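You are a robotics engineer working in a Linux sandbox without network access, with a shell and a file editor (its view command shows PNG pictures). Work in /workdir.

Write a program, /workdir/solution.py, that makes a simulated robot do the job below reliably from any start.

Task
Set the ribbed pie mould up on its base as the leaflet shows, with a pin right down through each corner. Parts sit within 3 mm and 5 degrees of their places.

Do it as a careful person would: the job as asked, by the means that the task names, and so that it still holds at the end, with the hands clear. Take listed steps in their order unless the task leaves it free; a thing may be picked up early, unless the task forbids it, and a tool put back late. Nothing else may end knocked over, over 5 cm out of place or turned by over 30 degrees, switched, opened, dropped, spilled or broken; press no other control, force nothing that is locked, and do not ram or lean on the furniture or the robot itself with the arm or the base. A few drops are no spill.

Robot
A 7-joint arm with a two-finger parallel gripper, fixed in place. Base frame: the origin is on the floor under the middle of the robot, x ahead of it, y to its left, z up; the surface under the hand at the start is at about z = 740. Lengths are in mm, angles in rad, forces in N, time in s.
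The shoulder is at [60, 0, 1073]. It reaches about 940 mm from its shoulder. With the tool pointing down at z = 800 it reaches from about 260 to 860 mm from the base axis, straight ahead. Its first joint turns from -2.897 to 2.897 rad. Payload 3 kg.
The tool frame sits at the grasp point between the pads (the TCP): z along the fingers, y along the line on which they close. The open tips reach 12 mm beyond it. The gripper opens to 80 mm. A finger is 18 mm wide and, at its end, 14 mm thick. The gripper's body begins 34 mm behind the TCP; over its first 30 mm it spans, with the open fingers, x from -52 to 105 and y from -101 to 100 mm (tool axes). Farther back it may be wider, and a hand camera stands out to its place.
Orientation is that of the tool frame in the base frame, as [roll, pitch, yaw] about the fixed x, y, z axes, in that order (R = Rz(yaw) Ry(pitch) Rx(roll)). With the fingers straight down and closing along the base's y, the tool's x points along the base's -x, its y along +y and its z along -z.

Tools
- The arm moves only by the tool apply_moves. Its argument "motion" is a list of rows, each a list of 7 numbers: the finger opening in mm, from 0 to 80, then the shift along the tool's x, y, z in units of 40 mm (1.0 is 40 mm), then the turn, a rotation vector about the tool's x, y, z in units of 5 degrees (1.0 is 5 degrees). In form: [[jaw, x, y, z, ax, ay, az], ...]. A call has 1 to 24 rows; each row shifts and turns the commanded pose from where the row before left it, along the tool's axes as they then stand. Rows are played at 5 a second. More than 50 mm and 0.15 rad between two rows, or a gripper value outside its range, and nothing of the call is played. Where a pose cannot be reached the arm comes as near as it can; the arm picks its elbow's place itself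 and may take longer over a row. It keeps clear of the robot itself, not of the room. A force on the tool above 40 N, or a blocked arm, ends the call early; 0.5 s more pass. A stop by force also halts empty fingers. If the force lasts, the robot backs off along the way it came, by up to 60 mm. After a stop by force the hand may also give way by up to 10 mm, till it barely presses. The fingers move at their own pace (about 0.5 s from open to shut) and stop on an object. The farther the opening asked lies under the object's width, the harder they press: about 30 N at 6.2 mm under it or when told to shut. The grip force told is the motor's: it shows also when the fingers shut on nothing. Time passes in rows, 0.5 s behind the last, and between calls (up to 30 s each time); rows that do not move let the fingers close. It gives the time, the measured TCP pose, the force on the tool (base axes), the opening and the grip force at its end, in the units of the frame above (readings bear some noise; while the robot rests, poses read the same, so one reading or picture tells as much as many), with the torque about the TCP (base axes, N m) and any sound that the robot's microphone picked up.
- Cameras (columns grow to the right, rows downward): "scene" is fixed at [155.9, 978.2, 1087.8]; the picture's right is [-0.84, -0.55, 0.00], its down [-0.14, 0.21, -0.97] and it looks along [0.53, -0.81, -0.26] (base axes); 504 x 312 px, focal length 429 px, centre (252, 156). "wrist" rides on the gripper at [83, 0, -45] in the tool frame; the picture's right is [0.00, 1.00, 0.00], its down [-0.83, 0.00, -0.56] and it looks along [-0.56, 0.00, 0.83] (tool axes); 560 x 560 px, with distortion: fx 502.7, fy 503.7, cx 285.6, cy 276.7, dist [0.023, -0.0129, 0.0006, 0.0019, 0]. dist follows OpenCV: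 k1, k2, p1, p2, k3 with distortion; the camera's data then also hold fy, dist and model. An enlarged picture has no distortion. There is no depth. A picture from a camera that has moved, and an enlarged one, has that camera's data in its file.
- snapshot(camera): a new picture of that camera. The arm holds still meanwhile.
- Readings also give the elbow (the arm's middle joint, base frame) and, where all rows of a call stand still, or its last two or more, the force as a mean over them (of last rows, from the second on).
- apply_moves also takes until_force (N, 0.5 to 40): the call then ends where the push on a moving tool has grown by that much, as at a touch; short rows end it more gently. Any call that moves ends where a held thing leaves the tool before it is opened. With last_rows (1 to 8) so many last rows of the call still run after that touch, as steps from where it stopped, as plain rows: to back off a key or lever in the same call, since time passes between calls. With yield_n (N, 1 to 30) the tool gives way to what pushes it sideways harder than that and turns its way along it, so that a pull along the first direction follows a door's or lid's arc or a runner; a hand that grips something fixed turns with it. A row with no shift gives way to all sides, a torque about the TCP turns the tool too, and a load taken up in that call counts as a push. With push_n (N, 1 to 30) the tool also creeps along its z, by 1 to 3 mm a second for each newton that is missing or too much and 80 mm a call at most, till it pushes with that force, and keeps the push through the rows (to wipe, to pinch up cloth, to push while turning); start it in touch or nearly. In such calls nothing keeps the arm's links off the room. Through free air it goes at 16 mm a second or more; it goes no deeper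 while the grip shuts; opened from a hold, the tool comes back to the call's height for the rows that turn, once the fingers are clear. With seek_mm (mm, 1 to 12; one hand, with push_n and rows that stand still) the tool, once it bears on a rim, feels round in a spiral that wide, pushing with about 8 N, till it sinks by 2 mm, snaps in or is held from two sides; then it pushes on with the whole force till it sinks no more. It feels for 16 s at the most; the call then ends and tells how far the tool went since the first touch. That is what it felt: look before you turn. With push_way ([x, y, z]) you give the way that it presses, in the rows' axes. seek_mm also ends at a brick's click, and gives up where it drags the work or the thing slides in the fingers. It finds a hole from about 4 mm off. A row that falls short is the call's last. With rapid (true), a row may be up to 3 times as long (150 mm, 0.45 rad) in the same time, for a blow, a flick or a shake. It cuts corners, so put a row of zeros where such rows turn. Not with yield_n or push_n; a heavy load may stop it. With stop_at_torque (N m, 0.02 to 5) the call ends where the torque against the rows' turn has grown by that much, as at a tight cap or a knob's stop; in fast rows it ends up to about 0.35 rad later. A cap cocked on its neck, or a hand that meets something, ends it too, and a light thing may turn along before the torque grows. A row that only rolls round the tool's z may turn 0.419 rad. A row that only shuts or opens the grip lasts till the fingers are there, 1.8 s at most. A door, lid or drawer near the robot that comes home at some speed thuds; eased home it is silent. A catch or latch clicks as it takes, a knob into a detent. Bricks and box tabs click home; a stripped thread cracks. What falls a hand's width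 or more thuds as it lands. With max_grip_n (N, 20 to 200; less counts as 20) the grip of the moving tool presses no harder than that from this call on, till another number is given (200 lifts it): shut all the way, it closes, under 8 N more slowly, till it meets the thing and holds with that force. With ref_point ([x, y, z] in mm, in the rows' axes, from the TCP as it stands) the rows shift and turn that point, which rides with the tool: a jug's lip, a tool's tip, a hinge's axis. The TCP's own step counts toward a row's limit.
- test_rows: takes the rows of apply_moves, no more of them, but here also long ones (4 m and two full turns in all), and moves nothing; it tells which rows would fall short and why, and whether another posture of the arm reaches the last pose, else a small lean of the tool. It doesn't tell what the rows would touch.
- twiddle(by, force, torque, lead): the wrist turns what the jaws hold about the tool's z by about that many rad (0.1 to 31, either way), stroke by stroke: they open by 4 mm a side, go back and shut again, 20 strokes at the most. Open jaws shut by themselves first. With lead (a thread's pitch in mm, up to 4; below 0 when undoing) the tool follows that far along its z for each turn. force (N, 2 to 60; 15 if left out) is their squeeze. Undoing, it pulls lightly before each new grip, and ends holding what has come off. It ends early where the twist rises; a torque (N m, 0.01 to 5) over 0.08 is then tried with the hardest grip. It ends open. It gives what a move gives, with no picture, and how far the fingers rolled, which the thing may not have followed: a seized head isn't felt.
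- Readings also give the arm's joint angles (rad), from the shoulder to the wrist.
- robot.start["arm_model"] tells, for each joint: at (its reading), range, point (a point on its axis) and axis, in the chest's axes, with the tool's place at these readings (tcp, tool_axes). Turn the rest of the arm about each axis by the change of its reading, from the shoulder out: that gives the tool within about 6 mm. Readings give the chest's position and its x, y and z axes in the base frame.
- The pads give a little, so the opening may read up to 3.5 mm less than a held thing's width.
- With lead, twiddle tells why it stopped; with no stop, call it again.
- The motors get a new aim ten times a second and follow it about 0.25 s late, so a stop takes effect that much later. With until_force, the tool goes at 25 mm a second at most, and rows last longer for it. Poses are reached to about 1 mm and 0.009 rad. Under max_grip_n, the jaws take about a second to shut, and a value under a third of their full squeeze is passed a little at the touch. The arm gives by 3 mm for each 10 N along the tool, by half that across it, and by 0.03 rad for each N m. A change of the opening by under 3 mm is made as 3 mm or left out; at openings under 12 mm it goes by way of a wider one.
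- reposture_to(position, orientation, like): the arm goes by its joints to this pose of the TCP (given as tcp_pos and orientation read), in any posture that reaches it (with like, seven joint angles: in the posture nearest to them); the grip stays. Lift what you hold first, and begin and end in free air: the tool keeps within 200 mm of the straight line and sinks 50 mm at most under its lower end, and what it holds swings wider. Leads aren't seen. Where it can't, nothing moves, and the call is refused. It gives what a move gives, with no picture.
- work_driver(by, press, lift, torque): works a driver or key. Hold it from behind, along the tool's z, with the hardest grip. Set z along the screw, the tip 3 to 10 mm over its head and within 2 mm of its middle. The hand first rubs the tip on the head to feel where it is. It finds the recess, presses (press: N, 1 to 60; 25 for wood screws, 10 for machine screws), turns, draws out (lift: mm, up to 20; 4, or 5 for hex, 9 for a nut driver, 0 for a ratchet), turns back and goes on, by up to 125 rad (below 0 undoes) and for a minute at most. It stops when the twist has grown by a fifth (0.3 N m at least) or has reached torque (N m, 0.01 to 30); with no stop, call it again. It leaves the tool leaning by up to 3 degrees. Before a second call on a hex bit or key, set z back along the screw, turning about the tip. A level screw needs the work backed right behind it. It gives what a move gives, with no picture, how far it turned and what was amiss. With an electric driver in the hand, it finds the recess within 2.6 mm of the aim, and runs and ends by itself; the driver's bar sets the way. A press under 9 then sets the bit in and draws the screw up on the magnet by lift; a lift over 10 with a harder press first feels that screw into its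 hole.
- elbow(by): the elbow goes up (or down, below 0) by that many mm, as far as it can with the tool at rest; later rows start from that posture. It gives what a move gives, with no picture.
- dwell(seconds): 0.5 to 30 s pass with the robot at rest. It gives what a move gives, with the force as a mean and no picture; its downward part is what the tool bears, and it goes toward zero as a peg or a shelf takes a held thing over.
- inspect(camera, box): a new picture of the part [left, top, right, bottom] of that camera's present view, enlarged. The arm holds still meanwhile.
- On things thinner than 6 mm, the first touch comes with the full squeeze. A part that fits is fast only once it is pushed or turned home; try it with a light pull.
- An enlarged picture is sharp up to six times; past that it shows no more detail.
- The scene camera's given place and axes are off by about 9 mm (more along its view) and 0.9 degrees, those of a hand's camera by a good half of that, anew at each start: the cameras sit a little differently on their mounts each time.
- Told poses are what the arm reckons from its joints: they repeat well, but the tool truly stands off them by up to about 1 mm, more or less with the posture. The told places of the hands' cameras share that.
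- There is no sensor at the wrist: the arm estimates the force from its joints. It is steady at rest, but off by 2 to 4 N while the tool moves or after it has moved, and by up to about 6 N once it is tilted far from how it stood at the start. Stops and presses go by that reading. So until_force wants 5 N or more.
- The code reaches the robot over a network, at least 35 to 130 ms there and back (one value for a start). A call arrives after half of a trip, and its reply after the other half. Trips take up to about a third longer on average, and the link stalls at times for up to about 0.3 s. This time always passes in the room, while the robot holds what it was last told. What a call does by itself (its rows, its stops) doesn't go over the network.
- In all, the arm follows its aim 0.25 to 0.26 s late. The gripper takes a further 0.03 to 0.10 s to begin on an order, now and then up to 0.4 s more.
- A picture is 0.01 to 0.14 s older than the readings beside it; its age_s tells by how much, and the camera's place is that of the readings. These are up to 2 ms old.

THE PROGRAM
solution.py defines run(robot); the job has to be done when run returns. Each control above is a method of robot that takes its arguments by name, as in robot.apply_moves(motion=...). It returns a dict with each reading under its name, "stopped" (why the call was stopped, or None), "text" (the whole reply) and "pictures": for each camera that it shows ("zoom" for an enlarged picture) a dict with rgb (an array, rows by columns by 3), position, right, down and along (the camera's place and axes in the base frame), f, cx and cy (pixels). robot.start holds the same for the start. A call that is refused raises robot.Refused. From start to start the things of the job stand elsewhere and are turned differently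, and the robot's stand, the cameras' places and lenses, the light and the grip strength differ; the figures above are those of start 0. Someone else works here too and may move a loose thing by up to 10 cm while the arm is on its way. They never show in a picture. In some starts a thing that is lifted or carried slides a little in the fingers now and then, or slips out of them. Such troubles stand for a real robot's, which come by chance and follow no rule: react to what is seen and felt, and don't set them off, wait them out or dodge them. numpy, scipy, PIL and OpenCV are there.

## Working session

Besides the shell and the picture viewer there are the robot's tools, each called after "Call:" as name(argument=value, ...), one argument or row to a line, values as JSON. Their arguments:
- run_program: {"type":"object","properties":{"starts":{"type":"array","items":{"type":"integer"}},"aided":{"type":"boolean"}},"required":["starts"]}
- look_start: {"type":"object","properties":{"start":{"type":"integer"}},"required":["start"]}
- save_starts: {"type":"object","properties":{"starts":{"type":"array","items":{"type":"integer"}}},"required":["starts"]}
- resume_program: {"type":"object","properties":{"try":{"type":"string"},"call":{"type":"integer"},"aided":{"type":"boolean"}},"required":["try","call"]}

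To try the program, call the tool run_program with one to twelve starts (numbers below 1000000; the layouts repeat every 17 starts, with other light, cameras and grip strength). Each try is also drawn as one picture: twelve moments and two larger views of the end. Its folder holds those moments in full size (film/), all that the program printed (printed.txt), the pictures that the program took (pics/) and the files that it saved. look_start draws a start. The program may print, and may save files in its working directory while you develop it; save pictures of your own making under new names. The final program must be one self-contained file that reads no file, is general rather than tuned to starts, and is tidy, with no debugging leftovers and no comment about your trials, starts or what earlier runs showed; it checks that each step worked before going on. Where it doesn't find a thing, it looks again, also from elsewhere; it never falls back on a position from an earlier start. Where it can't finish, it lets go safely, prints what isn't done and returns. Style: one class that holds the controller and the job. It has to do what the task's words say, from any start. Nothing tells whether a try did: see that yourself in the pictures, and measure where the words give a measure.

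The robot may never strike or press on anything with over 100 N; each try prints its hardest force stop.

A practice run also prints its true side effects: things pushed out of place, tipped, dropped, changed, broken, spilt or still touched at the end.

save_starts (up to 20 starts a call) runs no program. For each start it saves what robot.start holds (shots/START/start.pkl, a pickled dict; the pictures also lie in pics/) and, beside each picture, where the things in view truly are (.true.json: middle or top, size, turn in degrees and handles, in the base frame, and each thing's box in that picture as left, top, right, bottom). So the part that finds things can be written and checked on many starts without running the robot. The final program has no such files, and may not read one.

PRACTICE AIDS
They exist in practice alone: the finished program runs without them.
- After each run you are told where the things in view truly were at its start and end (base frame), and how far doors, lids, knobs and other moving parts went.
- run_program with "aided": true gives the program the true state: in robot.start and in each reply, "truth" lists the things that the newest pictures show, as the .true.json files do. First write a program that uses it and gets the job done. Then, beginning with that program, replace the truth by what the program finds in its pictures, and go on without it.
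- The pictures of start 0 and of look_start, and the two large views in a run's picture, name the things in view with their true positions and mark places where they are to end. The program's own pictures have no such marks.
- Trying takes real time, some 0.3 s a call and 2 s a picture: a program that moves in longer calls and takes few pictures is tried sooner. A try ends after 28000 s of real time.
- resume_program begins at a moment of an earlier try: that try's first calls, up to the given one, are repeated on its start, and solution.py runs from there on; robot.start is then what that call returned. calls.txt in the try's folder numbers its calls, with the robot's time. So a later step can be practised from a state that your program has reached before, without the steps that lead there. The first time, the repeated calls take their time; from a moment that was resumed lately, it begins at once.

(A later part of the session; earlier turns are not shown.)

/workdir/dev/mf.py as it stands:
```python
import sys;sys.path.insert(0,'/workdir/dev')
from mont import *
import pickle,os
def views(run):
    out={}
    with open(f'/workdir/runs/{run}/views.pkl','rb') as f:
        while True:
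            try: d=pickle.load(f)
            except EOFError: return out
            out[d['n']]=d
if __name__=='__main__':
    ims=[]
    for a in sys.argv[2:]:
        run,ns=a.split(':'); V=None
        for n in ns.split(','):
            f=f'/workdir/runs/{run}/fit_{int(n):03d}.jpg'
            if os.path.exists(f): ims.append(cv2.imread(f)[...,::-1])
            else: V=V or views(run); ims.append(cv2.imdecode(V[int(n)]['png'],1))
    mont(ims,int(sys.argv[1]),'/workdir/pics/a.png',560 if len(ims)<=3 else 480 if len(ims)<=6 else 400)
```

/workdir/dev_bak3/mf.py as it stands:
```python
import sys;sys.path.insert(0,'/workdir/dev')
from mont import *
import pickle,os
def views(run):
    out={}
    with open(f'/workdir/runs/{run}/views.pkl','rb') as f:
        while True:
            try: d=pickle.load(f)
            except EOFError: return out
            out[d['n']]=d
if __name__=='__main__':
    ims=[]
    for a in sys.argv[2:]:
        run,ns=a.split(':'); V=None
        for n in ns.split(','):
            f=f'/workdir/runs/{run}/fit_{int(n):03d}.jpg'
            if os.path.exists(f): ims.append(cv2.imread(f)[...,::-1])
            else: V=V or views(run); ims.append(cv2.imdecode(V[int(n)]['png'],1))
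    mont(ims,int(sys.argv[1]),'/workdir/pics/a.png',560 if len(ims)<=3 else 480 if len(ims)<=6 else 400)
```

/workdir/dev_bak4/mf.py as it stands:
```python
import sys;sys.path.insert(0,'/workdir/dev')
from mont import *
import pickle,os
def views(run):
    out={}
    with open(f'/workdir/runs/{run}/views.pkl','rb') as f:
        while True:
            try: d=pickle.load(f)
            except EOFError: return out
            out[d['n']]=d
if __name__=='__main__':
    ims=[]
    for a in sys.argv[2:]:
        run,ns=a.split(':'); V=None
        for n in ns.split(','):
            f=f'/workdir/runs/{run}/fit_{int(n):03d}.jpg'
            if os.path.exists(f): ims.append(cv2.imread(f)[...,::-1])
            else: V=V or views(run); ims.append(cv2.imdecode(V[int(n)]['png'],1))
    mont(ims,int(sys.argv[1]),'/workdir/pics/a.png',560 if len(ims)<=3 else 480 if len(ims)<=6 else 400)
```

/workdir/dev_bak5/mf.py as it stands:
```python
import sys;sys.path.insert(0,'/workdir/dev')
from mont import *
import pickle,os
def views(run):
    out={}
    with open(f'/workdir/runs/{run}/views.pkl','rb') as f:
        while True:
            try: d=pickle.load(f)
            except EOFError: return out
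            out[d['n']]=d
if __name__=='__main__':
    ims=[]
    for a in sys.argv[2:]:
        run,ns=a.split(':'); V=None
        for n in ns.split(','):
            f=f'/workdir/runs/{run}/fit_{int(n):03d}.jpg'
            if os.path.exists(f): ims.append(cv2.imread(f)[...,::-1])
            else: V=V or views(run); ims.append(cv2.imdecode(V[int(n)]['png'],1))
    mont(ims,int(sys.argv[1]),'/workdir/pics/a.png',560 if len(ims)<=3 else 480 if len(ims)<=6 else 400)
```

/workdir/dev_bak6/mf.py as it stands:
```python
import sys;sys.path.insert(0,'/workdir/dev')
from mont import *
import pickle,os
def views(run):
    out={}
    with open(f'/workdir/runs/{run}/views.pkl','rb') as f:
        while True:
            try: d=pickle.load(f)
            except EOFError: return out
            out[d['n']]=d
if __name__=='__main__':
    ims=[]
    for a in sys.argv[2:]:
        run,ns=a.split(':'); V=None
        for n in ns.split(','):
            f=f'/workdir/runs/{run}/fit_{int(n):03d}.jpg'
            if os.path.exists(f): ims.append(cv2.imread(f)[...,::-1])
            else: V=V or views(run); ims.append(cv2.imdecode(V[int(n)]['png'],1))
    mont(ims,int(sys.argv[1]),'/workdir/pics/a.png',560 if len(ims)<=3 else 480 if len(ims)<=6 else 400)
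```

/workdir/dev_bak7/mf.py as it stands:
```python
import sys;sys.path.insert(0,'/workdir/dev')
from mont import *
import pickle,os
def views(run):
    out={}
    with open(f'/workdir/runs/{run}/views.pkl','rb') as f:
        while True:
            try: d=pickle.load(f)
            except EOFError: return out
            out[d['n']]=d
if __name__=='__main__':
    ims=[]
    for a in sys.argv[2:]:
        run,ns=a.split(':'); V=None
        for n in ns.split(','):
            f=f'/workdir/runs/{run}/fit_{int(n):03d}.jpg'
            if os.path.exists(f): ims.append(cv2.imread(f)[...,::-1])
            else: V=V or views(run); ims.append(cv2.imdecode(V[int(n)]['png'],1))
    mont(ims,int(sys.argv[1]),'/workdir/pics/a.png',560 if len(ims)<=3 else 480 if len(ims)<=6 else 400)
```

```bash
cd /workdir; for s in 1 5; do n=$(grep -n "no longer" runs/045_start$s/trace.txt | head -1 | cut -d: -f1); sed -n "$((n-22)),${n}p" runs/045_start$s/trace.txt | grep -v inhand | sed 's/ q \[.*\] / /' | cut -c1-150; echo; done; python dev/tr.py 045_start14 | cut -c1-700
```

```text
> refind_base
  #150 t245.0 travel<look_from rows 6 [648.1, 377.0, 1026.4] F [-1.3, 1.5, -1.1] op 3.4  
  look v48 #151
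   fit track_base v48 mould_outline sup 0.04 n 335 d [0.04, 0.91, -0.02] [0.0, 0.0, 0.06] eff 0.1
   fit track_base v48 box_outline sup 0.01 n 60 d [0.03, -0.0, 0.0] [0.0, 0.0, -0.01] eff 0.0
  #152 t246.4 travel<look_from rows 3 [607.8, 443.7, 1025.3] F [0.4, -1.0, -2.0] op 3.4  
  look v49 #153
   fit track_base v49 mould_outline sup 0.06 n 271 d [0.23, -0.13, 0.01] [0.0, 0.0, 0.06] eff 0.0
   fit track_base v49 box_outline sup 0.00 n 2 d [-0.0, -0.0, 0.0] [0.0, 0.0, -0.0] eff 0.0
   fit refind_base v49 box_outline sup 0.04 n 103 d [-0.98, 12.82, 0.04] [0.0, 0.0, 11.74] eff 1.5
   fit track_base v49 mould_outline sup 0.12 n 186 d [0.26, 0.7, -0.01] [0.0, 0.0, 0.13] eff 0.1
   fit track_base v49 box_outline sup 0.00 n 2 d [-0.0, -0.0, 0.0] [0.0, 0.0, 0.0] eff 0.0
  #154 t248.3 travel<look_from rows 5 [689.7, 313.1, 1024.1] F [-1.7, 1.2, -1.1] op 3.4  
  look v50 #155
   fit track_base v50 mould_outline sup 0.04 n 646 d [0.07, -0.15, 0.01] [0.0, 0.0, 0.14] eff 0.0
   fit track_base v50 box_outline sup 0.01 n 72 d [-0.03, 0.03, -0.0] [0.0, 0.0, -0.01] eff 0.0
   fit refind_base v50 box_outline sup 0.32 n 109 d [-8.46, -16.36, 0.41] [0.0, 0.0, -1.39] eff 1.0
   fit track_base v50 mould_outline sup 0.21 n 184 d [0.9, -0.04, 0.05] [0.0, 0.0, -0.02] eff 0.1
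   fit track_base v50 box_outline sup 0.69 n 46 d [0.0, 0.01, 0.02] [0.0, 0.0, -0.01] eff 0.0
! refind_base: the base is no longer where it was

   fit ring_at v83 ring_outline sup 0.00 n 0 d [-0.0, 0.0, 0.0] [0.0, 0.0, -0.0] eff 0.0
  #275 t431.4 travel<look_from rows 8 [738.5, 320.1, 1009.4] F [1.0, 0.3, -0.2] op 4.3  out of reach, approached as far as the arm can: row 1 (row 1: 
  look v84 #276
   fit track_base v84 mould_outline sup 0.34 n 107 d [-0.35, -0.19, 0.01] [0.0, 0.0, 0.02] eff 0.0
   fit track_base v84 box_outline sup 0.78 n 30 d [-0.01, 0.0, 0.0] [0.0, 0.0, -0.02] eff 0.0
> refind_base
  #277 t432.9 travel<look_from rows 8 [739.2, 319.0, 1009.6] F [1.1, 0.4, -0.5] op 4.3  out of reach, approached as far as the arm can: row 2 (row 2: 
  look v85 #278
   fit track_base v85 mould_outline sup 0.32 n 110 d [-0.24, 0.2, 0.0] [0.0, 0.0, -0.21] eff 0.0
   fit track_base v85 box_outline sup 0.62 n 30 d [0.08, -0.0, -0.0] [0.0, 0.0, -0.13] eff 0.1
  #279 t434.3 travel<look_from rows 7 [739.1, 319.1, 1009.7] F [1.1, 0.5, -0.5] op 4.3  out of reach, approached as far as the arm can: row 2 (row 2: 
  look v86 #280
   fit track_base v86 mould_outline sup 0.34 n 110 d [-0.17, 0.22, -0.0] [0.0, 0.0, -0.21] eff 0.0
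   fit track_base v86 box_outline sup 0.75 n 30 d [-0.01, 0.0, 0.0] [0.0, 0.0, -0.09] eff 0.0
  #281 t436.0 travel<look_from rows 9 [739.1, 319.1, 1009.7] F [1.0, 0.4, -0.5] op 4.3  out of reach, approached as far as the arm can: row 2 (row 2: 
  look v87 #282
   fit track_base v87 mould_outline sup 0.33 n 110 d [-0.24, 0.02, 0.0] [0.0, 0.0, -0.12] eff 0.0
   fit track_base v87 box_outline sup 0.67 n 30 d [0.07, -0.0, -0.0] [0.0, 0.0, -0.1] eff 0.0
! refind_base: the base is no longer where it was

 calibrate@1 seek@55 survey@56 pick end@77 take@84 check@130 pick end@138 take@145 check@193 pick side@204 take@211 check@257 pick side@269 v39 ** DEV DROP moved [60.0, -44.0, 0.0] -6.0
 take@279 v40 ! take: the side is not where it was
 regroup@285 check@288 seek@300 pick side@304 take@311 check@357 pick pin@371 take@381 v53 ** DEV DROP moved [48.0, 84.0, 0.0] 7.0
 refind_base@407 v59 ! put_pin: the pin did not go down through the corner
 regroup@470 check@471 refind_base@477 v64 ! check: not all parts sit where they were put
 regroup@508 check@509 refind_base@515 seek@544 survey@549 v74 ! survey: the pin slipped out of the fingers
 regroup@565 check@566 <pin [489 -271 742] -129 90> refind_base@572 seek@595 survey@618 {[pin [514 -292 741]]} {[pin [514 -292 741]]} take_out@734 take@739 set_aside@755 seek@769 survey@773 {[pin [514 -292 741]]} {[pin [514 -292 741]]} take_out@888 take@893 set_aside@911 seek@925 survey@930 measure_askew end@974 {[pin [514 -292 741]]} {[pin [514 -292 741]]} pick end@986 measure_askew end@991 take@1002 check@1043 pick side@1052 take@1059 v205 ** DEV DROP moved [-28.0, 21.0, 0.0] -10.0
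 refind_base@1082 check@1128 pick side@1139 take@1146 v215 ! take: the side slipped out of the fingers
 regroup@1162 check@1165 {[pin [514 -292 741]]} seek@1177 {[pin [514 -292 741]]} pick side@1182 take@1189 check@1233 stand_up@1250 take@1251 v226 ! take: the pin slipped out of the fingers
 regroup@1265 check@1268 seek@1286 {[pin [513 -294 741]]} stand_up@1313 take@1314 raise_pin@1332 swing_up@1333 <pin [587 14 792] -155 16> check@1373 pick pin@1390 take@1400 check@1444 pick pin@1462 take@1472 check@1520 pick pin@1540 take@1550 v256 ! take: the pin slipped out of the fingers
 regroup@1566 check@1569 seek@1590 pick pin@1599 take@1609 v264 Traceback (most recent call last):
 v264 if s.calls > 800: raise KeyError('dev call cap')
 v264 KeyError: 'dev call cap'
```

```bash
cd /workdir; python dev/mf.py 3 045_start1:48,49,50 045_start14:54,55,56; sed -n 400,425p runs/045_start14/trace.txt | grep -v inhand | sed 's/ q \[.*\] / /' | cut -c1-150; n=$(grep -n "DEV DROP" runs/045_start5/trace.txt | tail -1 | cut -d: -f1); sed -n "$n,$((n+24))p" runs/045_start5/trace.txt | grep -v "inhand" | cut -c1-330
```

```text
  #183 t309.3 travel<reach rows 17 [567.7, 334.9, 923.8] F [0.2, 1.8, 1.0] op 4.4  
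  look v54 #184
   fit measure_held v54 point_outline sup 0.96 n 39 d [0.0, 0.07, 1.21] [-0.03, 0.0, -0.0] eff 0.0
   fit measure_held v54 point_outline sup 0.96 n 39 d [0.04, 0.04, 0.03] [0.02, -0.54, 0.0] eff 0.1
   fit track_base v54 mould_outline sup 0.03 n 378 d [-0.4, -0.93, -0.01] [0.0, 0.0, -0.21] eff 0.1
   fit track_base v54 box_outline sup 0.01 n 24 d [0.0, -0.09, 0.0] [0.0, 0.0, -0.02] eff 0.0
> refind_base
  #185 t313.7 travel<look_from rows 17 [594.5, 252.2, 1018.9] F [0.2, 0.4, 0.4] op 4.4  
  look v55 #186
   fit track_base v55 mould_outline sup 0.05 n 907 d [0.41, 1.41, -0.02] [0.0, 0.0, 0.48] eff 0.4
   fit track_base v55 box_outline sup 0.01 n 139 d [-0.01, -0.21, 0.0] [0.0, 0.0, -0.05] eff 0.0
   fit refind_base v55 box_outline sup 0.78 n 74 d [-20.53, 2.74, -0.01] [0.0, 0.0, -0.19] eff 1.1
   fit track_base v55 mould_outline sup 0.55 n 349 d [0.14, 0.03, -0.02] [0.0, 0.0, 0.06] eff 0.0
   fit track_base v55 box_outline sup 0.81 n 74 d [-0.08, -0.04, -0.0] [0.0, 0.0, -0.06] eff 0.0
  #187 t318.2 travel<reach rows 17 [539.1, 235.6, 924.2] F [0.5, 2.1, 0.9] op 4.4  
  look v56 #188
   fit measure_held v56 point_outline sup 0.97 n 39 d [0.0, 0.1, -0.04] [0.24, 0.0, -0.0] eff 0.1
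   fit measure_held v56 point_outline sup 0.97 n 39 d [-0.0, 0.07, 0.01] [0.27, 0.03, -0.0] eff 0.1
   fit track_base v56 mould_outline sup 0.40 n 657 d [0.04, 0.35, 0.22] [0.0, 0.0, -0.04] eff 0.1
   fit track_base v56 box_outline sup 0.77 n 74 d [0.08, 0.06, 0.07] [0.0, 0.0, 0.08] eff 0.0
  #189 t320.2 glide<put_pin rows 3 [538.0, 234.2, 897.0] F [0.0, 1.1, 1.0] op 4.4  
  look v57 #190
  ** DEV DROP moved [52.0, 29.0, 0.0] 6.0
> hover 
  #269 t424.0 travel<reach rows 14 [640.8, 234.9, 924.3] F [0.8, 0.4, 1.8] op 4.3 q [0.4, 0.4, -0.1, 1.9, 0.0, 0.8, 1.1]  
  look v81 #270
   fit measure_held v81 point_outline sup 0.91 n 39 d [0.0, 0.12, 1.01] [0.09, 0.0, 0.0] eff 0.0
   fit measure_held v81 point_outline sup 0.92 n 39 d [0.03, 0.06, 0.03] [0.14, -0.44, 0.0] eff 0.1
   fit track_base v81 mould_outline sup 0.13 n 307 d [0.5, -0.28, -0.01] [0.0, 0.0, -0.12] eff 0.0
   fit track_base v81 box_outline sup 0.00 n 23 d [-0.0, -0.06, -0.0] [0.0, 0.0, 0.01] eff 0.0
> refind_base
  #271 t427.7 travel<look_from rows 14 [608.0, 331.7, 1009.1] F [0.7, -0.9, 0.4] op 4.3 q [0.4, 0.5, 0.2, 1.5, -0.1, 1.4, 0.1]  
  look v82 #272
   fit track_base v82 mould_outline sup 0.09 n 664 d [-0.43, -2.03, -0.01] [0.0, 0.0, -1.76] eff 2.8
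   fit track_base v82 box_outline sup 0.00 n 123 d [-0.07, 0.09, -0.0] [0.0, 0.0, -0.0] eff 0.0
   fit refind_base v82 box_outline sup 0.67 n 96 d [7.03, 20.51, -0.01] [0.0, 0.0, 0.73] eff 1.2
   fit track_base v82 mould_outline sup 0.22 n 432 d [-0.26, -0.01, -0.02] [0.0, 0.0, 0.01] eff 0.0
   fit track_base v82 box_outline sup 0.72 n 81 d [0.21, -0.02, -0.01] [0.0, 0.0, -0.0] eff 0.0
   fit refind_base v82 box_outline sup 0.33 n 150 d [8.4, 21.2, -0.01] [0.0, 0.0, -0.21] eff 1.3
   fit track_base v82 mould_outline sup 0.14 n 667 d [-0.49, 0.04, -0.28] [0.0, 0.0, -0.03] eff 0.2
   fit track_base v82 box_outline sup 0.36 n 125 d [0.23, 0.0, -0.01] [0.0, 0.0, 0.02] eff 0.0
   fit refind_base v82 box_outline sup 0.39 n 53 d [-14.57, 13.31, 0.03] [0.0, 0.0, -4.43] eff 1.1
   fit track_base v82 mould_outline sup 0.38 n 97 d [0.12, -1.76, 0.0] [0.0, 0.0, -0.25] eff 0.4
   fit track_base v82 box_outline sup 0.71 n 28 d [0.0, 0.0, -0.0] [0.0, 0.0, 0.02] eff 0.0
! hover: there is no room to put the pin down
```

View /workdir/pics/a.png

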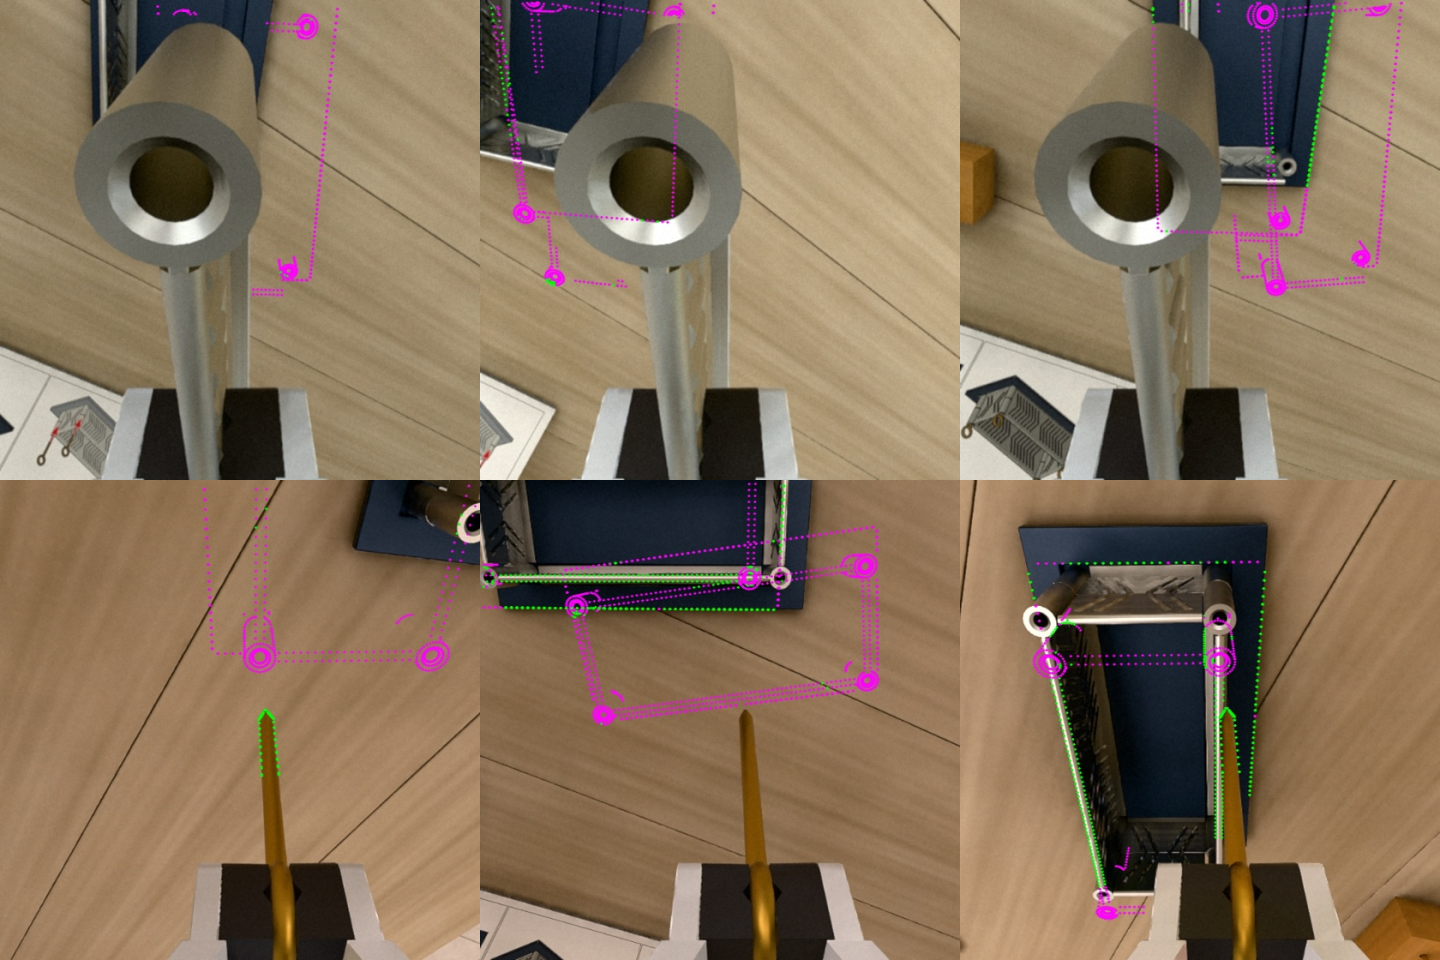

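```bash
cd /workdir && ls dev && wc -l dev/p*.py && cat build.sh && cat dev/x12.py
```

```text
b1.py
cal0.npy
cal0.py
clean.py
collect.py
data.py
dims.py
dims2.py
explore_base.py
fing.py
landings.pkl
lay.py
layouts.pkl
lib.py
meas.py
mf.py
mklay.py
mont.py
mounts.pkl
names.py
p1_geom.py
p2_fit.py
p3_find.py
p4_plan.py
p5_job.py
p9_dev.py
rk.py
slips.py
sub.py
t1.py
t10.py
t11.py
t12.py
t13.py
t14.py
t15.py
t16.py
t17.py
t2.py
t3.py
t4.py
t5.py
t6.py
t7.py
t8.py
t9.py
tr.py
vis0.py
w1.py
w10.py
w11.py
w12.py
w13.py
w14.py
w15.py
w2.py
w3.py
w4.py
w5.py
w6.py
w7.py
w8.py
w9.py
wcases.pkl
wstates.pkl
x1.py
x10.py
x12.py
x2.py
x3.py
x4.py
x5.py
x6.py
x7.py
x8.py
x9.py
   260 dev/p1_geom.py
   274 dev/p2_fit.py
   318 dev/p3_find.py
   152 dev/p4_plan.py
  1092 dev/p5_job.py
   122 dev/p9_dev.py
  2218 total
#!/bin/sh
# ./build.sh final | ./build.sh [drop settings, e.g. '(0.4, 2, "end side pin")']
cd /workdir; cat dev/p1_geom.py dev/p2_fit.py dev/p3_find.py dev/p4_plan.py dev/p5_job.py > dev/clean.py
if [ "$1" = final ]; then cp dev/clean.py solution.py; else cat dev/clean.py > solution.py; sed "s/@DROPS@/${1:-None}/" dev/p9_dev.py >> solution.py; fi
python -c "import ast;ast.parse(open('/workdir/solution.py').read())" && wc -l solution.py
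# things are elsewhere than believed: one wall, the holder, the base
_take_one, _hover = MouldJob.take_one, MouldJob.hover
def _move(rng, at):
    by = rng.uniform(25, 100) * level(rng.uniform(0, 6.28)); turn = rng.uniform(-0.35, 0.35)
    _say('  ** DEV DROP moved', _r(by, 0), _r(turn / DEG, 0))
    return pose(at + by) @ upright((0, 0, 0), turn) @ pose(-at)
def take_one(self, kind, parts, places):
    _state.t = getattr(_state, 't', 0) + 1
    rng = np.random.default_rng(int(self.homes[0][0, 3])); a, b = rng.integers(1, 5), rng.integers(6, 9)
    rng = np.random.default_rng(int(self.homes[0][0, 3]) + _state.t)
    if _state.t == a and kind is not PIN:
        plan = self.plan_grip(parts, places)
        if plan: plan.part.pose = _move(rng, plan.part.pose[:3, 3]) @ plan.part.pose; parts = [plan.part]
    if _state.t == b and kind is PIN: self.move_holder(_move(rng, self.holder.pose[:3, 3]) @ self.holder.pose)
    _take_one(self, kind, parts, places)
def hover(self, *a):
    _state.h = getattr(_state, 'h', 0) + 1
    rng = np.random.default_rng(int(self.homes[0][1, 3]) + 1000)
    if _state.h in rng.choice(8, 2, replace=False) + 1: self.base = _move(np.random.default_rng(int(self.homes[0][0, 3]) + 50 + _state.h), self.base[:3, 3]) @ self.base
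    return _hover(self, *a)
MouldJob.take_one, MouldJob.hover = take_one, hover
```

```bash
cd /workdir && sed -n 1,520p dev/p5_job.py
```

```text
# ---------------------------------------------------------------- the job

ORDER = (END, SIDE, PIN)
GRASP_MARGIN, TIGHT_MARGIN, RELEASE_MARGIN = 20.0, 9.0, 12.0
MOST_SETBACKS, MOST_STEPS = 16, 90
# Strokes on a fallen pin: how far down its shaft they begin, their angle from it (degrees) and their length.
RAKE_STROKES = [(17, 90, 22), (17, 90, 45), (17, 90, 70), (17, 90, 110), (17, 70, 50), (17, 70, 90), (17, 50, 35),
                (17, 50, 70), (17, 30, 60), (17, 30, 100), (40, 90, 35), (65, 90, 35)]


class MouldJob:
    """The controller and the job.  A step that goes wrong raises RuntimeError; the job then looks anew and goes on."""

    def __init__(self, robot):
        self.robot = robot
        self.note(robot.start)
        self.jaw = 80.0
        self.mount = np.eye(4)
        self.camera = inv(self.tool) @ camera_pose(robot.start["pictures"]["wrist"])
        self.base = self.leaflet = self.holder = self.held = self.warmth = self.last_seen = None
        self.table = TABLE_Z
        self.loose, self.fallen, self.homes = [], [], []
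        # What has been tried: the spots of failed measurements and of lifts of fallen parts, and the strokes on these.
        self.misses, self.lifts, self.strokes = [], [], []
        # A slot's place is where its part belongs, its pose where that was seen (None while empty), on the base.
        self.slots = [Record(kind=kind, place=upright(at, yaw), pose=None) for kind, at, yaw in (
            [(END, (x, 0, GROOVE_FLOOR), np.pi / 2) for x in (-CORNER_X, CORNER_X)]
            + [(SIDE, (0, y, GROOVE_FLOOR), 0) for y in (-CORNER_Y, CORNER_Y)]
            + [(PIN, (x, y, GROOVE_FLOOR + PIN_LENGTH), 0) for x in (-CORNER_X, CORNER_X) for y in (-CORNER_Y, CORNER_Y)])]

    # ------------------------------------------------------------ what is known

    def fitted(self):
        return [slot for slot in self.slots if slot.pose is not None]

    def empty(self, kind):
        return [slot for slot in self.slots if slot.kind is kind and slot.pose is None]

    def lacks_walls(self):
        return bool(self.empty(END) or self.empty(SIDE))

    def at_hand(self, kind):
        return [part for part in self.loose if part.kind is kind]

    def pins_on_base(self):
        """The pins that stand in a corner without sitting right."""
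        return [pin for pin in self.at_hand(PIN) if self.off_base(pin.pose[:3, 3]) == 0]

    def unseen(self):
        """The kinds of which a part is not accounted for."""
        parts = self.loose + self.fallen + self.load()
        return [kind for kind in ORDER if sum(part.kind is kind for part in parts) < len(self.empty(kind))]

    def forget(self, part):
        self.last_seen = middle_of(part)
        self.loose, self.fallen = ([other for other in parts if other is not part] for parts in (self.loose, self.fallen))

    def around(self, but=None):
        """All that is known to stand or lie about, besides the mould."""
        return [thing for thing in self.loose + self.fallen + [self.holder, self.leaflet] if thing and thing is not but]

    def things(self, but=None):
        mould = [Record(kind=slot.kind, pose=self.base @ slot.pose) for slot in self.fitted() if slot is not but]
        return self.around(but) + mould

    def obstacles(self, but=None):
        return cloud(self.things(but) + ([] if self.base is None else [Record(kind=BASE, pose=self.base)]))

    def load(self):
        return [Record(kind=self.held.kind, pose=self.tool @ self.held.pose)] if self.held else []

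    def off_base(self, point):
        return beside(self.base, BASE_HALF, point)

    def base_gap(self, part):
        """How far the middle line of a standing part's foot is from the base."""
        return self.off_base(apply(part.pose, line(-part.kind.half * EX, part.kind.half * EX, 12)[:, 0])).min()

    def slabs(self):
        """The flat things that a part may lie on, each with its half sides and the height of its top."""
        slabs = [Record(kind=BASE, pose=self.base, half=BASE_HALF, top=BASE_TOP)]
        if self.holder:
            slabs.append(Record(kind=HOLDER, pose=self.holder.pose, half=HOLDER_HALF, top=HOLDER_TOP))
        return slabs

    def floor(self, point, margin=SHAFT_R):
        """The highest place that a pin's point can come down on, within this margin of the point."""
        tops = [slab.top for slab in self.slabs() if beside(slab.pose, slab.half, point) < margin]
        return np.r_[point[:2], self.table + max(tops, default=0)]

    def far_out(self, point):
        """A cost that grows as the point leaves the part of the table on which the things stood."""
        marks = [T[:3, 3] for T in self.homes + [thing.pose for thing in [self.leaflet] if thing]]
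        marks += [apply(slab.pose, (x, y, 0)) for slab in self.slabs() for x, y in product(*(both_ways([h]) for h in slab.half))]
        hull = cv2.convexHull(np.float32(marks)[:, :2].copy())
        return (max(0, -cv2.pointPolygonTest(hull, (float(point[0]), float(point[1])), True)) / 40) ** 2

    # ------------------------------------------------------------ moving

    def note(self, reply):
        self.tool = pose(reply["tcp_pos"], Rotation.from_euler("xyz", reply["orientation"]).as_rotvec())
        self.opening, self.joints = reply["opening"], np.array(reply["joint angles"])

    def play(self, poses, **options):
        """Takes the tool through these poses; tells whether something stopped it."""
        steps = [inv(a) @ b for a, b in zip([self.tool] + poses, poses)]
        rows = [[self.jaw] + np.r_[step[:3, 3] / 40, turn_of(step) / (5 * DEG)].tolist() for step in steps]
        for first in range(0, len(rows), 24):
            reply = self.robot.apply_moves(motion=rows[first:first + 24], **options)
            self.note(reply)
            if self.held and self.opening < 1.0:
                name, self.held, self.last_seen = self.held.kind.name, None, np.r_[self.tool[:2, 3], self.table]
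                raise RuntimeError(f"the {name} slipped out of the fingers")
            if reply["stopped"]:
                return True
        return False

    def glide(self, goal, step=25.0, **options):
        return self.play(straight(self.tool, goal, step), **options)

    def rise(self, by, step=25.0, **options):
        return self.glide(shifted(self.tool, by * EZ), step, **options)

    def jaws(self, opening):
        self.jaw = opening
        self.play([self.tool] * 3)

    def travel(self, goal):
        """Goes to goal by the lowest path that keeps the hand and its load off everything; tells whether it got there."""
        points = self.obstacles()

        def room(T):
            free = gap(T, HAND_BOXES + finger_boxes(max(self.jaw, self.opening)), points)
            return min(free, gap(T @ self.held.pose, self.held.kind.boxes, points)) if self.held else free

        wanted = min(20, room(self.tool) - 2, room(goal) - 2)
        best, best_margin = None, -np.inf
        for rise, pull in sorted(product((0, 40, 90, 160), (0, 60, 130, 220)), key=sum):
            poses = arched(self.tool, goal, rise, pull)
            margin = min(min(room(T) - wanted, spare_reach(T) - min(0, spare_reach(self.tool))) for T in poses)
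            if margin > best_margin:
                best, best_margin = poses, margin
            if margin >= 0:
                break
        if self.play(best):
            raise RuntimeError("the hand was stopped on its way")
        if 2.5 < length(self.tool[:3, 3] - goal[:3, 3]) < 30:
            self.glide(goal)
        return length(self.tool[:3, 3] - goal[:3, 3]) < 5

    def reach(self, goal):
        if not self.travel(goal):
            raise RuntimeError("the arm did not get where it was sent")

    def straighten(self):
        """Brings the elbow back over the arm's plane, before its drift winds a joint up.  For an empty hand, high up."""
        like = self.joints.copy()
        like[[0, 2, 4]] = azimuth(self.tool[:3, 3]), 0, 0
        if abs(self.joints[2]) > 0.35 and not self.held:
            with suppress(self.robot.Refused):
                self.note(self.robot.reposture_to(position=self.tool[:3, 3].tolist(), like=like.tolist(),
                                                  orientation=Rotation.from_matrix(self.tool[:3, :3]).as_euler("xyz").tolist()))

    def settle(self, goal, points, tolerance=0.35, shake=2.0):
        """Corrects the pose until these points of the tool frame are where goal puts them.

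        The joints stick, so each correction comes down from a little aside.
        """
        for _ in range(6):
            error = apply(self.tool, points) - apply(goal, points)
            if length(error * (1, 1, 0.4)).max() < tolerance:
                return
            aside = shifted(goal, (shake, shake, 4)) @ upright((0, 0, 0), 0.01 * shake)
            self.play(straight(self.tool, aside, 25) + [shifted(goal, 3 * EZ), goal])

    def touch_down(self, goal, beyond=10.0, ease=1.0):
        """Comes down till it touches, at most so far beyond goal, and eases off; tells how high above goal it ends."""
        if (self.glide(shifted(goal, 8 * EZ), 10, until_force=10)
                or self.glide(shifted(goal, -beyond * EZ), 1.2, until_force=6)):
            self.rise(ease)
        return self.tool[2, 3] - goal[2, 3]

    # ------------------------------------------------------------ looking

    def look(self):
        picture = self.robot.snapshot(camera="wrist")["pictures"]["wrist"]
        return view_of(picture, self.mount, self.camera, opening=self.opening, load=self.load(), warmth=self.warmth)

    def open_view(self):
        """Has empty fingers open wide on the next move."""
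        if not self.held:
            self.jaw = 80.0

    def look_from(self, T):
        if self.travel(T):
            self.straighten()
        return self.look()

    def aimed(self, point, distance, heading, pitch):
        """The tool pose from which the camera looks at the point, over the top of what is held."""
        T = hand((0, 0, 0), heading, pitch * DEG)
        return shifted(T, point - apply(T @ self.camera, distance * (EZ - 0.2 * bool(self.held) * EY)))

    def look_at(self, point, distance, headings, pitches):
        """Takes a picture of the point from the first of these directions that is open."""
        self.open_view()
        points = self.obstacles()
        poses = [self.aimed(point, distance + more, heading, pitch)
                 for more in (0, 40, 90) for heading in headings for pitch in pitches]
        return self.look_from(min(poses, key=lambda T: strain(T, self.jaw, points, 30)))

    def look_down_at(self, point):
        return self.look_at(point, 340, [azimuth(point)], (14, 7, 0, -7))

    def look_across(self, T, height, distance, pitches):
        """Takes a picture of an oblong thing from one of its long sides."""
        middle = T[:3, 3] + height * EZ
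        headings = sorted((yaw_of(T) + turn for turn in (np.pi / 2, -np.pi / 2)),
                          key=lambda heading: abs(wrap(heading - azimuth(middle))))
        return self.look_at(middle, distance, headings, pitches)

    def look_round(self, point):
        """Takes three pictures of the point's surroundings, from unlike directions that hide little of them."""
        self.open_view()
        points, near = self.obstacles(), point + np.array(list(product(range(-40, 41, 10), range(-40, 41, 10), [0])))
        poses = [self.aimed(point, 280, azimuth(point) + turn * DEG, pitch)
                 for turn in range(-105, 196, 25) for pitch in (24, 10, -4)]
        eyes = np.array([(T @ self.camera)[:3, 3] for T in poses])
        costs = np.array([strain(T, self.jaw, points, 30) + 15 * behind_things(self.things(), Record(pose=pose(eye)), near).mean()
                          for T, eye in zip(poses, eyes)])
        chosen = []
        for _ in range(3):
            chosen.append(poses[costs.argmin()])
            costs += 10 * np.maximum(0, 1 - length(eyes - eyes[costs.argmin()]) / 200) ** 2
        return [self.look_from(T) for T in sorted(chosen, key=lambda T: polar(T)[3])]

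    def sweep(self, middle, stagger=0.0):
        """Yields pictures from high up, on a near and a far arc about this azimuth."""
        self.open_view()
        near = [(turn, 400, 12) for turn in (52, 18, -18, -52)]
        far = [(turn, 650, 5) for turn in (-44, -22, 0, 22, 44)]
        for turn, radius, pitch in near + far:
            heading = middle + (turn + stagger) * DEG
            yield self.look_from(hand(SHOULDER + radius * level(heading), heading, pitch * DEG))

    def find_base(self):
        """Seeks the empty base until a picture shows all of it."""
        start = azimuth(self.tool[:3, 3])
        for view in chain([self.look()], *(self.sweep(start + turn * DEG) for turn in (-20, 40, -80))):
            for patch in base_patches(view)[:2]:
                for _ in range(3):
                    if not 250 < length((patch.pose[:3, 3] - SHOULDER)[:2]) < 950:
                        break
                    close = self.look_at(patch.pose[:3, 3], 410, [azimuth(patch.pose[:3, 3])], (8, 0))
                    base = whole_base(close, self.table)
                    if base is not None:
                        self.warmth = table_warmth(close)
                        return base
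                    patch = (base_patches(close) or [patch])[0]
        raise RuntimeError("the base was not found")

    def calibrate(self):
        """Finds how the camera sits on the hand, from pictures that show the base in different places."""
        base = self.find_base()
        views, seats = [], []
        for self.jaw, turn, pitch, distance, aside in (
                (60, 0, 0, 410, 90), (30, -70, 8, 390, 0), (60, 0, 26, 350, -80),
                (30, 0, 12, 380, 90), (60, 70, 8, 390, -80), (30, 130, 22, 380, 0)):
            heading = azimuth(base[:3, 3]) + turn * DEG
            views.append(self.look_from(self.aimed(base[:3, 3] + aside * level(heading + np.pi / 2), distance, heading, pitch)))
            seats.append(inv(self.tool) @ views[-1].told)
        seat = pose(np.mean(seats, 0)[:3, 3], turn_of(np.mean(seats, 0)))
        for view in views:
            view.tool = view.told @ inv(seat)
        found = fit_mount(views, base)
        if not found:
            raise RuntimeError("the pictures of the base don't agree")
        self.mount, self.base = found
        self.camera, self.table = seat @ self.mount, self.base[2, 3]

    def note_walls(self, views):
        """Adds the standing walls in these pictures to the loose parts, in place of those thought to be there."""
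        screens = [thing for thing in (self.leaflet, self.holder) if thing]
        for kind in (END, SIDE):
            taken = [self.base @ slot.pose for slot in self.fitted() if slot.kind is kind]
            walls = [wall for height in (0, BASE_TOP) for wall in walls_in(views, kind, self.table + height, screens)
                     if (self.off_base(wall.pose[:3, 3]) > 0) == (height == 0)
                     and all(length(wall.pose[:2, 3] - T[:2, 3]) > 25 for T in taken)]
            walls = [wall for wall in walls
                     if (self.base_gap(wall) > 15 and not times_at(self.misses, wall)) or self.measure_askew(wall)]
            known = [part for part in self.at_hand(kind)
                     if all(length(part.pose[:3, 3] - wall.pose[:3, 3]) > 18 for wall in walls)]
            self.loose = [part for part in self.loose if part.kind is not kind] + (walls + known)[:len(self.empty(kind))]

    def measure_askew(self, wall):
        """Measures a wall that may stand on something, and so be tilted, from all round; tells whether it is there."""
        changes = [pose(higher * EZ, pitch * DEG * EY) for higher in (-6, 0, 6) for pitch in both_ways((0, 3, 6))]
        changes += [pose(BEAD_Z * EZ, lean * DEG * EX) @ pose(-BEAD_Z * EZ) for lean in both_ways((8, 16, 24))]
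        others = [thing for thing in self.things() if length(thing.pose[:3, 3] - wall.pose[:3, 3]) > 18]
        found = best_fit(self.look_round(middle_of(wall)), wall_outline(wall.kind), wall.pose, changes,
                         (4, 4, 4, 0.06, 0.05, 0.03), (5, 3, 1.5, 0.8, 0.5), others=others)
        wall.pose = found.pose
        return found.support > 0.45

    def note_holder(self, views):
        """Takes the holder's place over from these pictures, with its pins; tells whether they show it."""
        holder = holder_in(views, self.table)
        if holder and self.holder:
            if holder.pose[:3, 0] @ self.holder.pose[:3, 0] < 0:
                holder.pose = holder.pose @ HALF_TURN
            self.move_holder(holder.pose)
        elif holder:
            self.holder = holder
            self.loose += [Record(kind=PIN, pose=holder.pose @ pose((x, 0, RING_Z))) for x in HOLDER_HOLES]
        return holder is not None

    def move_holder(self, T):
        change = T @ inv(self.holder.pose)
        for thing in [self.holder] + [pin for pin in self.at_hand(PIN) if self.off_base(pin.pose[:3, 3]) > 0]:
            thing.pose = change @ thing.pose

    def track_holder(self, view):
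        """Measures the holder; tells whether it is about where it was."""
        found = fit([view], holder_outline, self.holder.pose, (3, 3, 0.7, 0, 0, 0.02), (5, 2.5, 1.2), orange, self.load())
        if found.support > 0.4:
            self.move_holder(found.pose)
        return found.support > 0.4

    def count_pins(self):
        """Looks which pins stand in the holder."""
        view = self.look_across(self.holder.pose, 60, 290, (0, -6, 6))
        if not self.note_holder([view]):
            self.survey()
            view = self.look_across(self.holder.pose, 60, 290, (0, -6, 6))
            if not self.note_holder([view]):
                raise RuntimeError("the pin holder was not found")
        self.loose = self.at_hand(END) + self.at_hand(SIDE) + self.pins_on_base() + pins_in(view, self.holder)

    def note_pin_near(self, point):
        """Looks from all round for a fallen pin near this point."""
        found = fallen_pin(self.look_round(self.floor(point) + 5 * EZ), self.table, self.things())
        if found and found.support > 0.3:
            # The jaws are to close level, whichever way the ring has rolled.
            T = along_axis(found.pose[:3, 3], found.pose[:3, 2])
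            self.fallen.append(Record(kind=PIN, pose=T if lies(T) else T @ upright((0, 0, 0), np.pi / 2)))

    def note_fallen_pins(self, views):
        """Looks closer at the brass in these pictures that is no known pin."""
        found = [patch for view in views for patch in patches(view, stray_brass(view, self.things()), self.table + 10, 70, 1)]
        visited = []
        for patch in sorted(found, key=lambda patch: -patch.area):
            spot = patch.pose[:3, 3]
            if PIN in self.unseen() and len(visited) < 3 and all(length(spot - other) > 60 for other in visited):
                visited.append(spot)
                self.note_pin_near(spot)

    def note_fallen_walls(self, views):
        """Looks closer at what may be a wall that lies flat in these pictures."""
        def guesses_in(views):
            found = [part for view in views for kind in (END, SIDE) for part in lying_in(view, kind, self.table, self.things())]
            return sorted(found, key=lambda part: -part.likeness)

        guesses, visited = guesses_in(views), []
        for guess in guesses[:12]:
            spot = middle_of(guess)
            if (guess.kind in self.unseen() and len(visited) < 3 and all(length(spot - other) > 50 for other in visited)
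                    and fit_lying([guess.view], guess.kind, guess.pose, (6, 3, 1.5, 1), self.things()).support > 0.4):
                visited.append(spot)
                close = self.look_round(spot)
                near = [[part for part in parts if part.kind is kind and length(middle_of(part) - spot) < 70][:2]
                        for parts in (guesses, guesses_in(close)) for kind in (END, SIDE)]
                wall = fallen_wall(close, sum(near, []), self.things())
                if wall and all(length(middle_of(wall) - middle_of(other)) > 10 for other in self.fallen):
                    self.fallen = sorted(self.fallen + [wall], key=lambda part: -middle_of(part)[2])

    def note_all(self, views):
        self.note_holder(views)
        self.note_walls(views)
        if END in self.unseen() or SIDE in self.unseen():
            self.note_fallen_walls(views)
        if PIN in self.unseen():
            self.note_fallen_pins(views)

    def survey(self):
        """Looks the table over for the leaflet, the pin holder and the parts that are still needed."""
        for stagger in (0, 12, -30, 32):
            views = list(self.sweep(azimuth(self.base[:3, 3]), stagger))
            self.leaflet = leaflet_in(views) or self.leaflet
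            self.note_all(views)
            if not self.unseen():
                break
        self.homes = self.homes or [part.pose for part in self.loose if part.kind is not PIN]

    def seek(self):
        """Looks for the parts that are not accounted for: where one was last seen, then all over the table."""
        if self.last_seen is not None:
            if PIN in self.unseen() and self.holder:
                self.count_pins()
            if self.unseen():
                self.note_all([self.look_down_at(self.last_seen)])
        if self.unseen():
            self.survey()
        self.last_seen = None

    def track_base(self, view):
        """Measures the base, roughly with its walls, then by its own edges; tells whether it is about where it was."""
        rough = fit([view], mould_outline(self.fitted()), self.base, (3, 3, 0.7, 0, 0, 0.02), (4, 2.5, 1.5),
                    others=self.around() + self.load(), play=0.4)
        found = fit([view], base_outline, rough.pose, (1.5, 1.5, 0.5, 0, 0, 0.01), (4, 2, 1, 0.5),
                    others=self.things() + self.load(), play=0.1)
        edges = [np.abs(found.points[:, axis]) > BASE_HALF[axis] - 1 for axis in (0, 1)]
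        there = rough.support > 0.35 and all(found.hits[edge].sum() >= 0.3 * (edge.sum() - 8) for edge in edges)
        if there:
            self.base = found.pose
        return there

    def refind_base(self):
        """Seeks the base from above, round where it was."""
        old = self.base
        for aside in (0, 80, -80):
            view = self.look_down_at(old[:3, 3] + aside * level(azimuth(old[:3, 3]) + np.pi / 2))
            if self.track_base(view):
                return
            for patch in base_patches(view):
                yaw = yaw_of(old) + wrap(yaw_of(patch.pose) - yaw_of(old), np.pi)
                rough = upright((*patch.pose[:2, 3], self.table), yaw)
                self.base = fit([view], base_outline, rough, (20, 20, 1, 0, 0, 0.2), (25, 12, 6, 3)).pose
                if self.track_base(view):
                    return
            self.base = old
        raise RuntimeError("the base is no longer where it was")

    def seated(self, slot, view):
        """The pose on the base of the part that the picture shows in this slot, or None."""
        guess = self.base @ slot.place
        if slot.kind is PIN:
            found = ring_at(view, guess, (2, 1.5, 1.5, 0, 0, 0.15), self.load())
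            there = found.support > 0.3
        else:
            found = best_fit([view], wall_outline(slot.kind, BASE_TOP), guess, [pose((0, y, 0)) for y in (-1.2, 1.2)],
                             (1, 1, 0.3, 0.005, 0.005, 0.015), (2, 1, 0.5, 0.4), others=self.things(but=slot) + self.load())
            seen, bright = glint(view, found.pose, slot.kind)
            there = found.support + bright.sum() / (seen.sum() + 1) > 0.95
        return inv(self.base) @ found.pose if there and length(found.pose[:3, 3] - guess[:3, 3]) < 4 else None

    def check(self):
        """Looks whether all that was put in sits in its place, and measures it anew."""
        doubtful = self.fitted()
        for pitches in ((14, 6, 0), (0, -8), (26, 20)):
            view = self.look_across(self.base, 30, 290, pitches)
            if not self.track_base(view):
                self.refind_base()
                continue
            seats = [(slot, self.seated(slot, view)) for slot in doubtful]
            doubtful = [slot for slot, seat in seats
                        if seat is None or abs(wrap(yaw_of(seat) - yaw_of(slot.place), np.pi)) > 4 * DEG]
            for slot, seat in seats:
                slot.pose = slot.pose if seat is None else seat
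            if not doubtful:
                return view
        for slot in doubtful:
            slot.pose, self.last_seen = None, self.base[:3, 3]
        raise RuntimeError("not all parts sit where they were put")

    # ------------------------------------------------------------ picking a part up

    def open_slots(self, kind):
        """The empty slots, each either way round, as places for a part."""
        return [Record(pose=self.base @ slot.place @ turn, cost=0, slot=slot, on_base=slot.place @ turn)
                for slot in self.empty(kind) for turn in (np.eye(4), HALF_TURN)]

    def free_spots(self, kind):
        """Places where a part can stand and wait: where the walls stood, or the holder's empty holes."""
        if kind is PIN:
            spots = [self.holder.pose @ pose((x, 0, RING_Z)) for x in HOLDER_HOLES]
            points = cloud(self.at_hand(PIN) + self.fallen)
        else:
            spots = [T @ pose((0, aside, 0)) for T in self.homes for aside in (0, -50, 50)]
            points = self.obstacles()
        fallen, places = cloud(self.fallen), []
        for T in spots:
            if (room := gap(T, kind.boxes, points)) > 15:
                cost = self.far_out(T[:3, 3]) + max(0, 120 - room) / 20 + max(0, 150 - gap(T, kind.boxes, fallen)) / 10
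                places += [Record(pose=T @ turn, cost=cost) for turn in (np.eye(4), HALF_TURN)]
        return places

    def shows(self, kind, held):
        """Whether the camera sees the far tube of a wall that is held so."""
        mouth = apply(inv(self.camera) @ held, (-kind.span, 0, kind.tube[1]))
        return mouth[2] > 30 and -0.36 < mouth[1] / mouth[2] < 0.2

    def above_floor(self, T, opening):
        """Whether the fingertips can come down about as far as this pose has them."""
        tips = apply(T, list(product((-6, 6), both_ways([opening / 2, opening / 2 + 10]), [FINGER_TIP])))
        return all(tip[2] > self.floor(tip, 0.5)[2] - 1 for tip in tips)

    def plan_grip(self, parts, places, but=None):
        """Chooses one of these like parts, and a grip with which it can be taken and brought to one of the places."""
        kind, flat = parts[0].kind, lies(parts[0].pose)
        width = kind.width if flat or any(part is parts[0] for part in self.fallen) else kind.thickness
        clouds = [(part, self.obstacles(but or part), cloud([part])) for part in parts]
        best, least = None, np.inf
        for grip in flat_grips(kind) if flat else grips(kind):
            if grip.cost < least and (flat or kind is PIN or self.shows(kind, grip.held)):
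                for (part, points, own), margin in product(clouds, (GRASP_MARGIN, TIGHT_MARGIN)):
                    T, opening = part.pose @ grip.hand, min(80.0, width + margin)
                    total = grip.cost + (GRASP_MARGIN - margin) / 2 + strain(T, opening, points)
                    if total < least and gap(T, HAND_BOXES, own) > 5 and self.above_floor(T, opening):
                        total += sum(strain(shifted(T, by * EZ), opening, points) for by in (45, 90))
                        total += easiest(places, grip.held, width + RELEASE_MARGIN, points)[0]
                        if total < least:
                            best, least = Record(part=part, grip=grip, width=width, opening=opening, cost=total), total
        return best

    def remeasure(self, part):
        """Measures a loose part from close by, and makes sure that it is still there."""
        view, others = self.look(), self.things(but=part)
        if lies(part.pose) or part.kind is not PIN:
```

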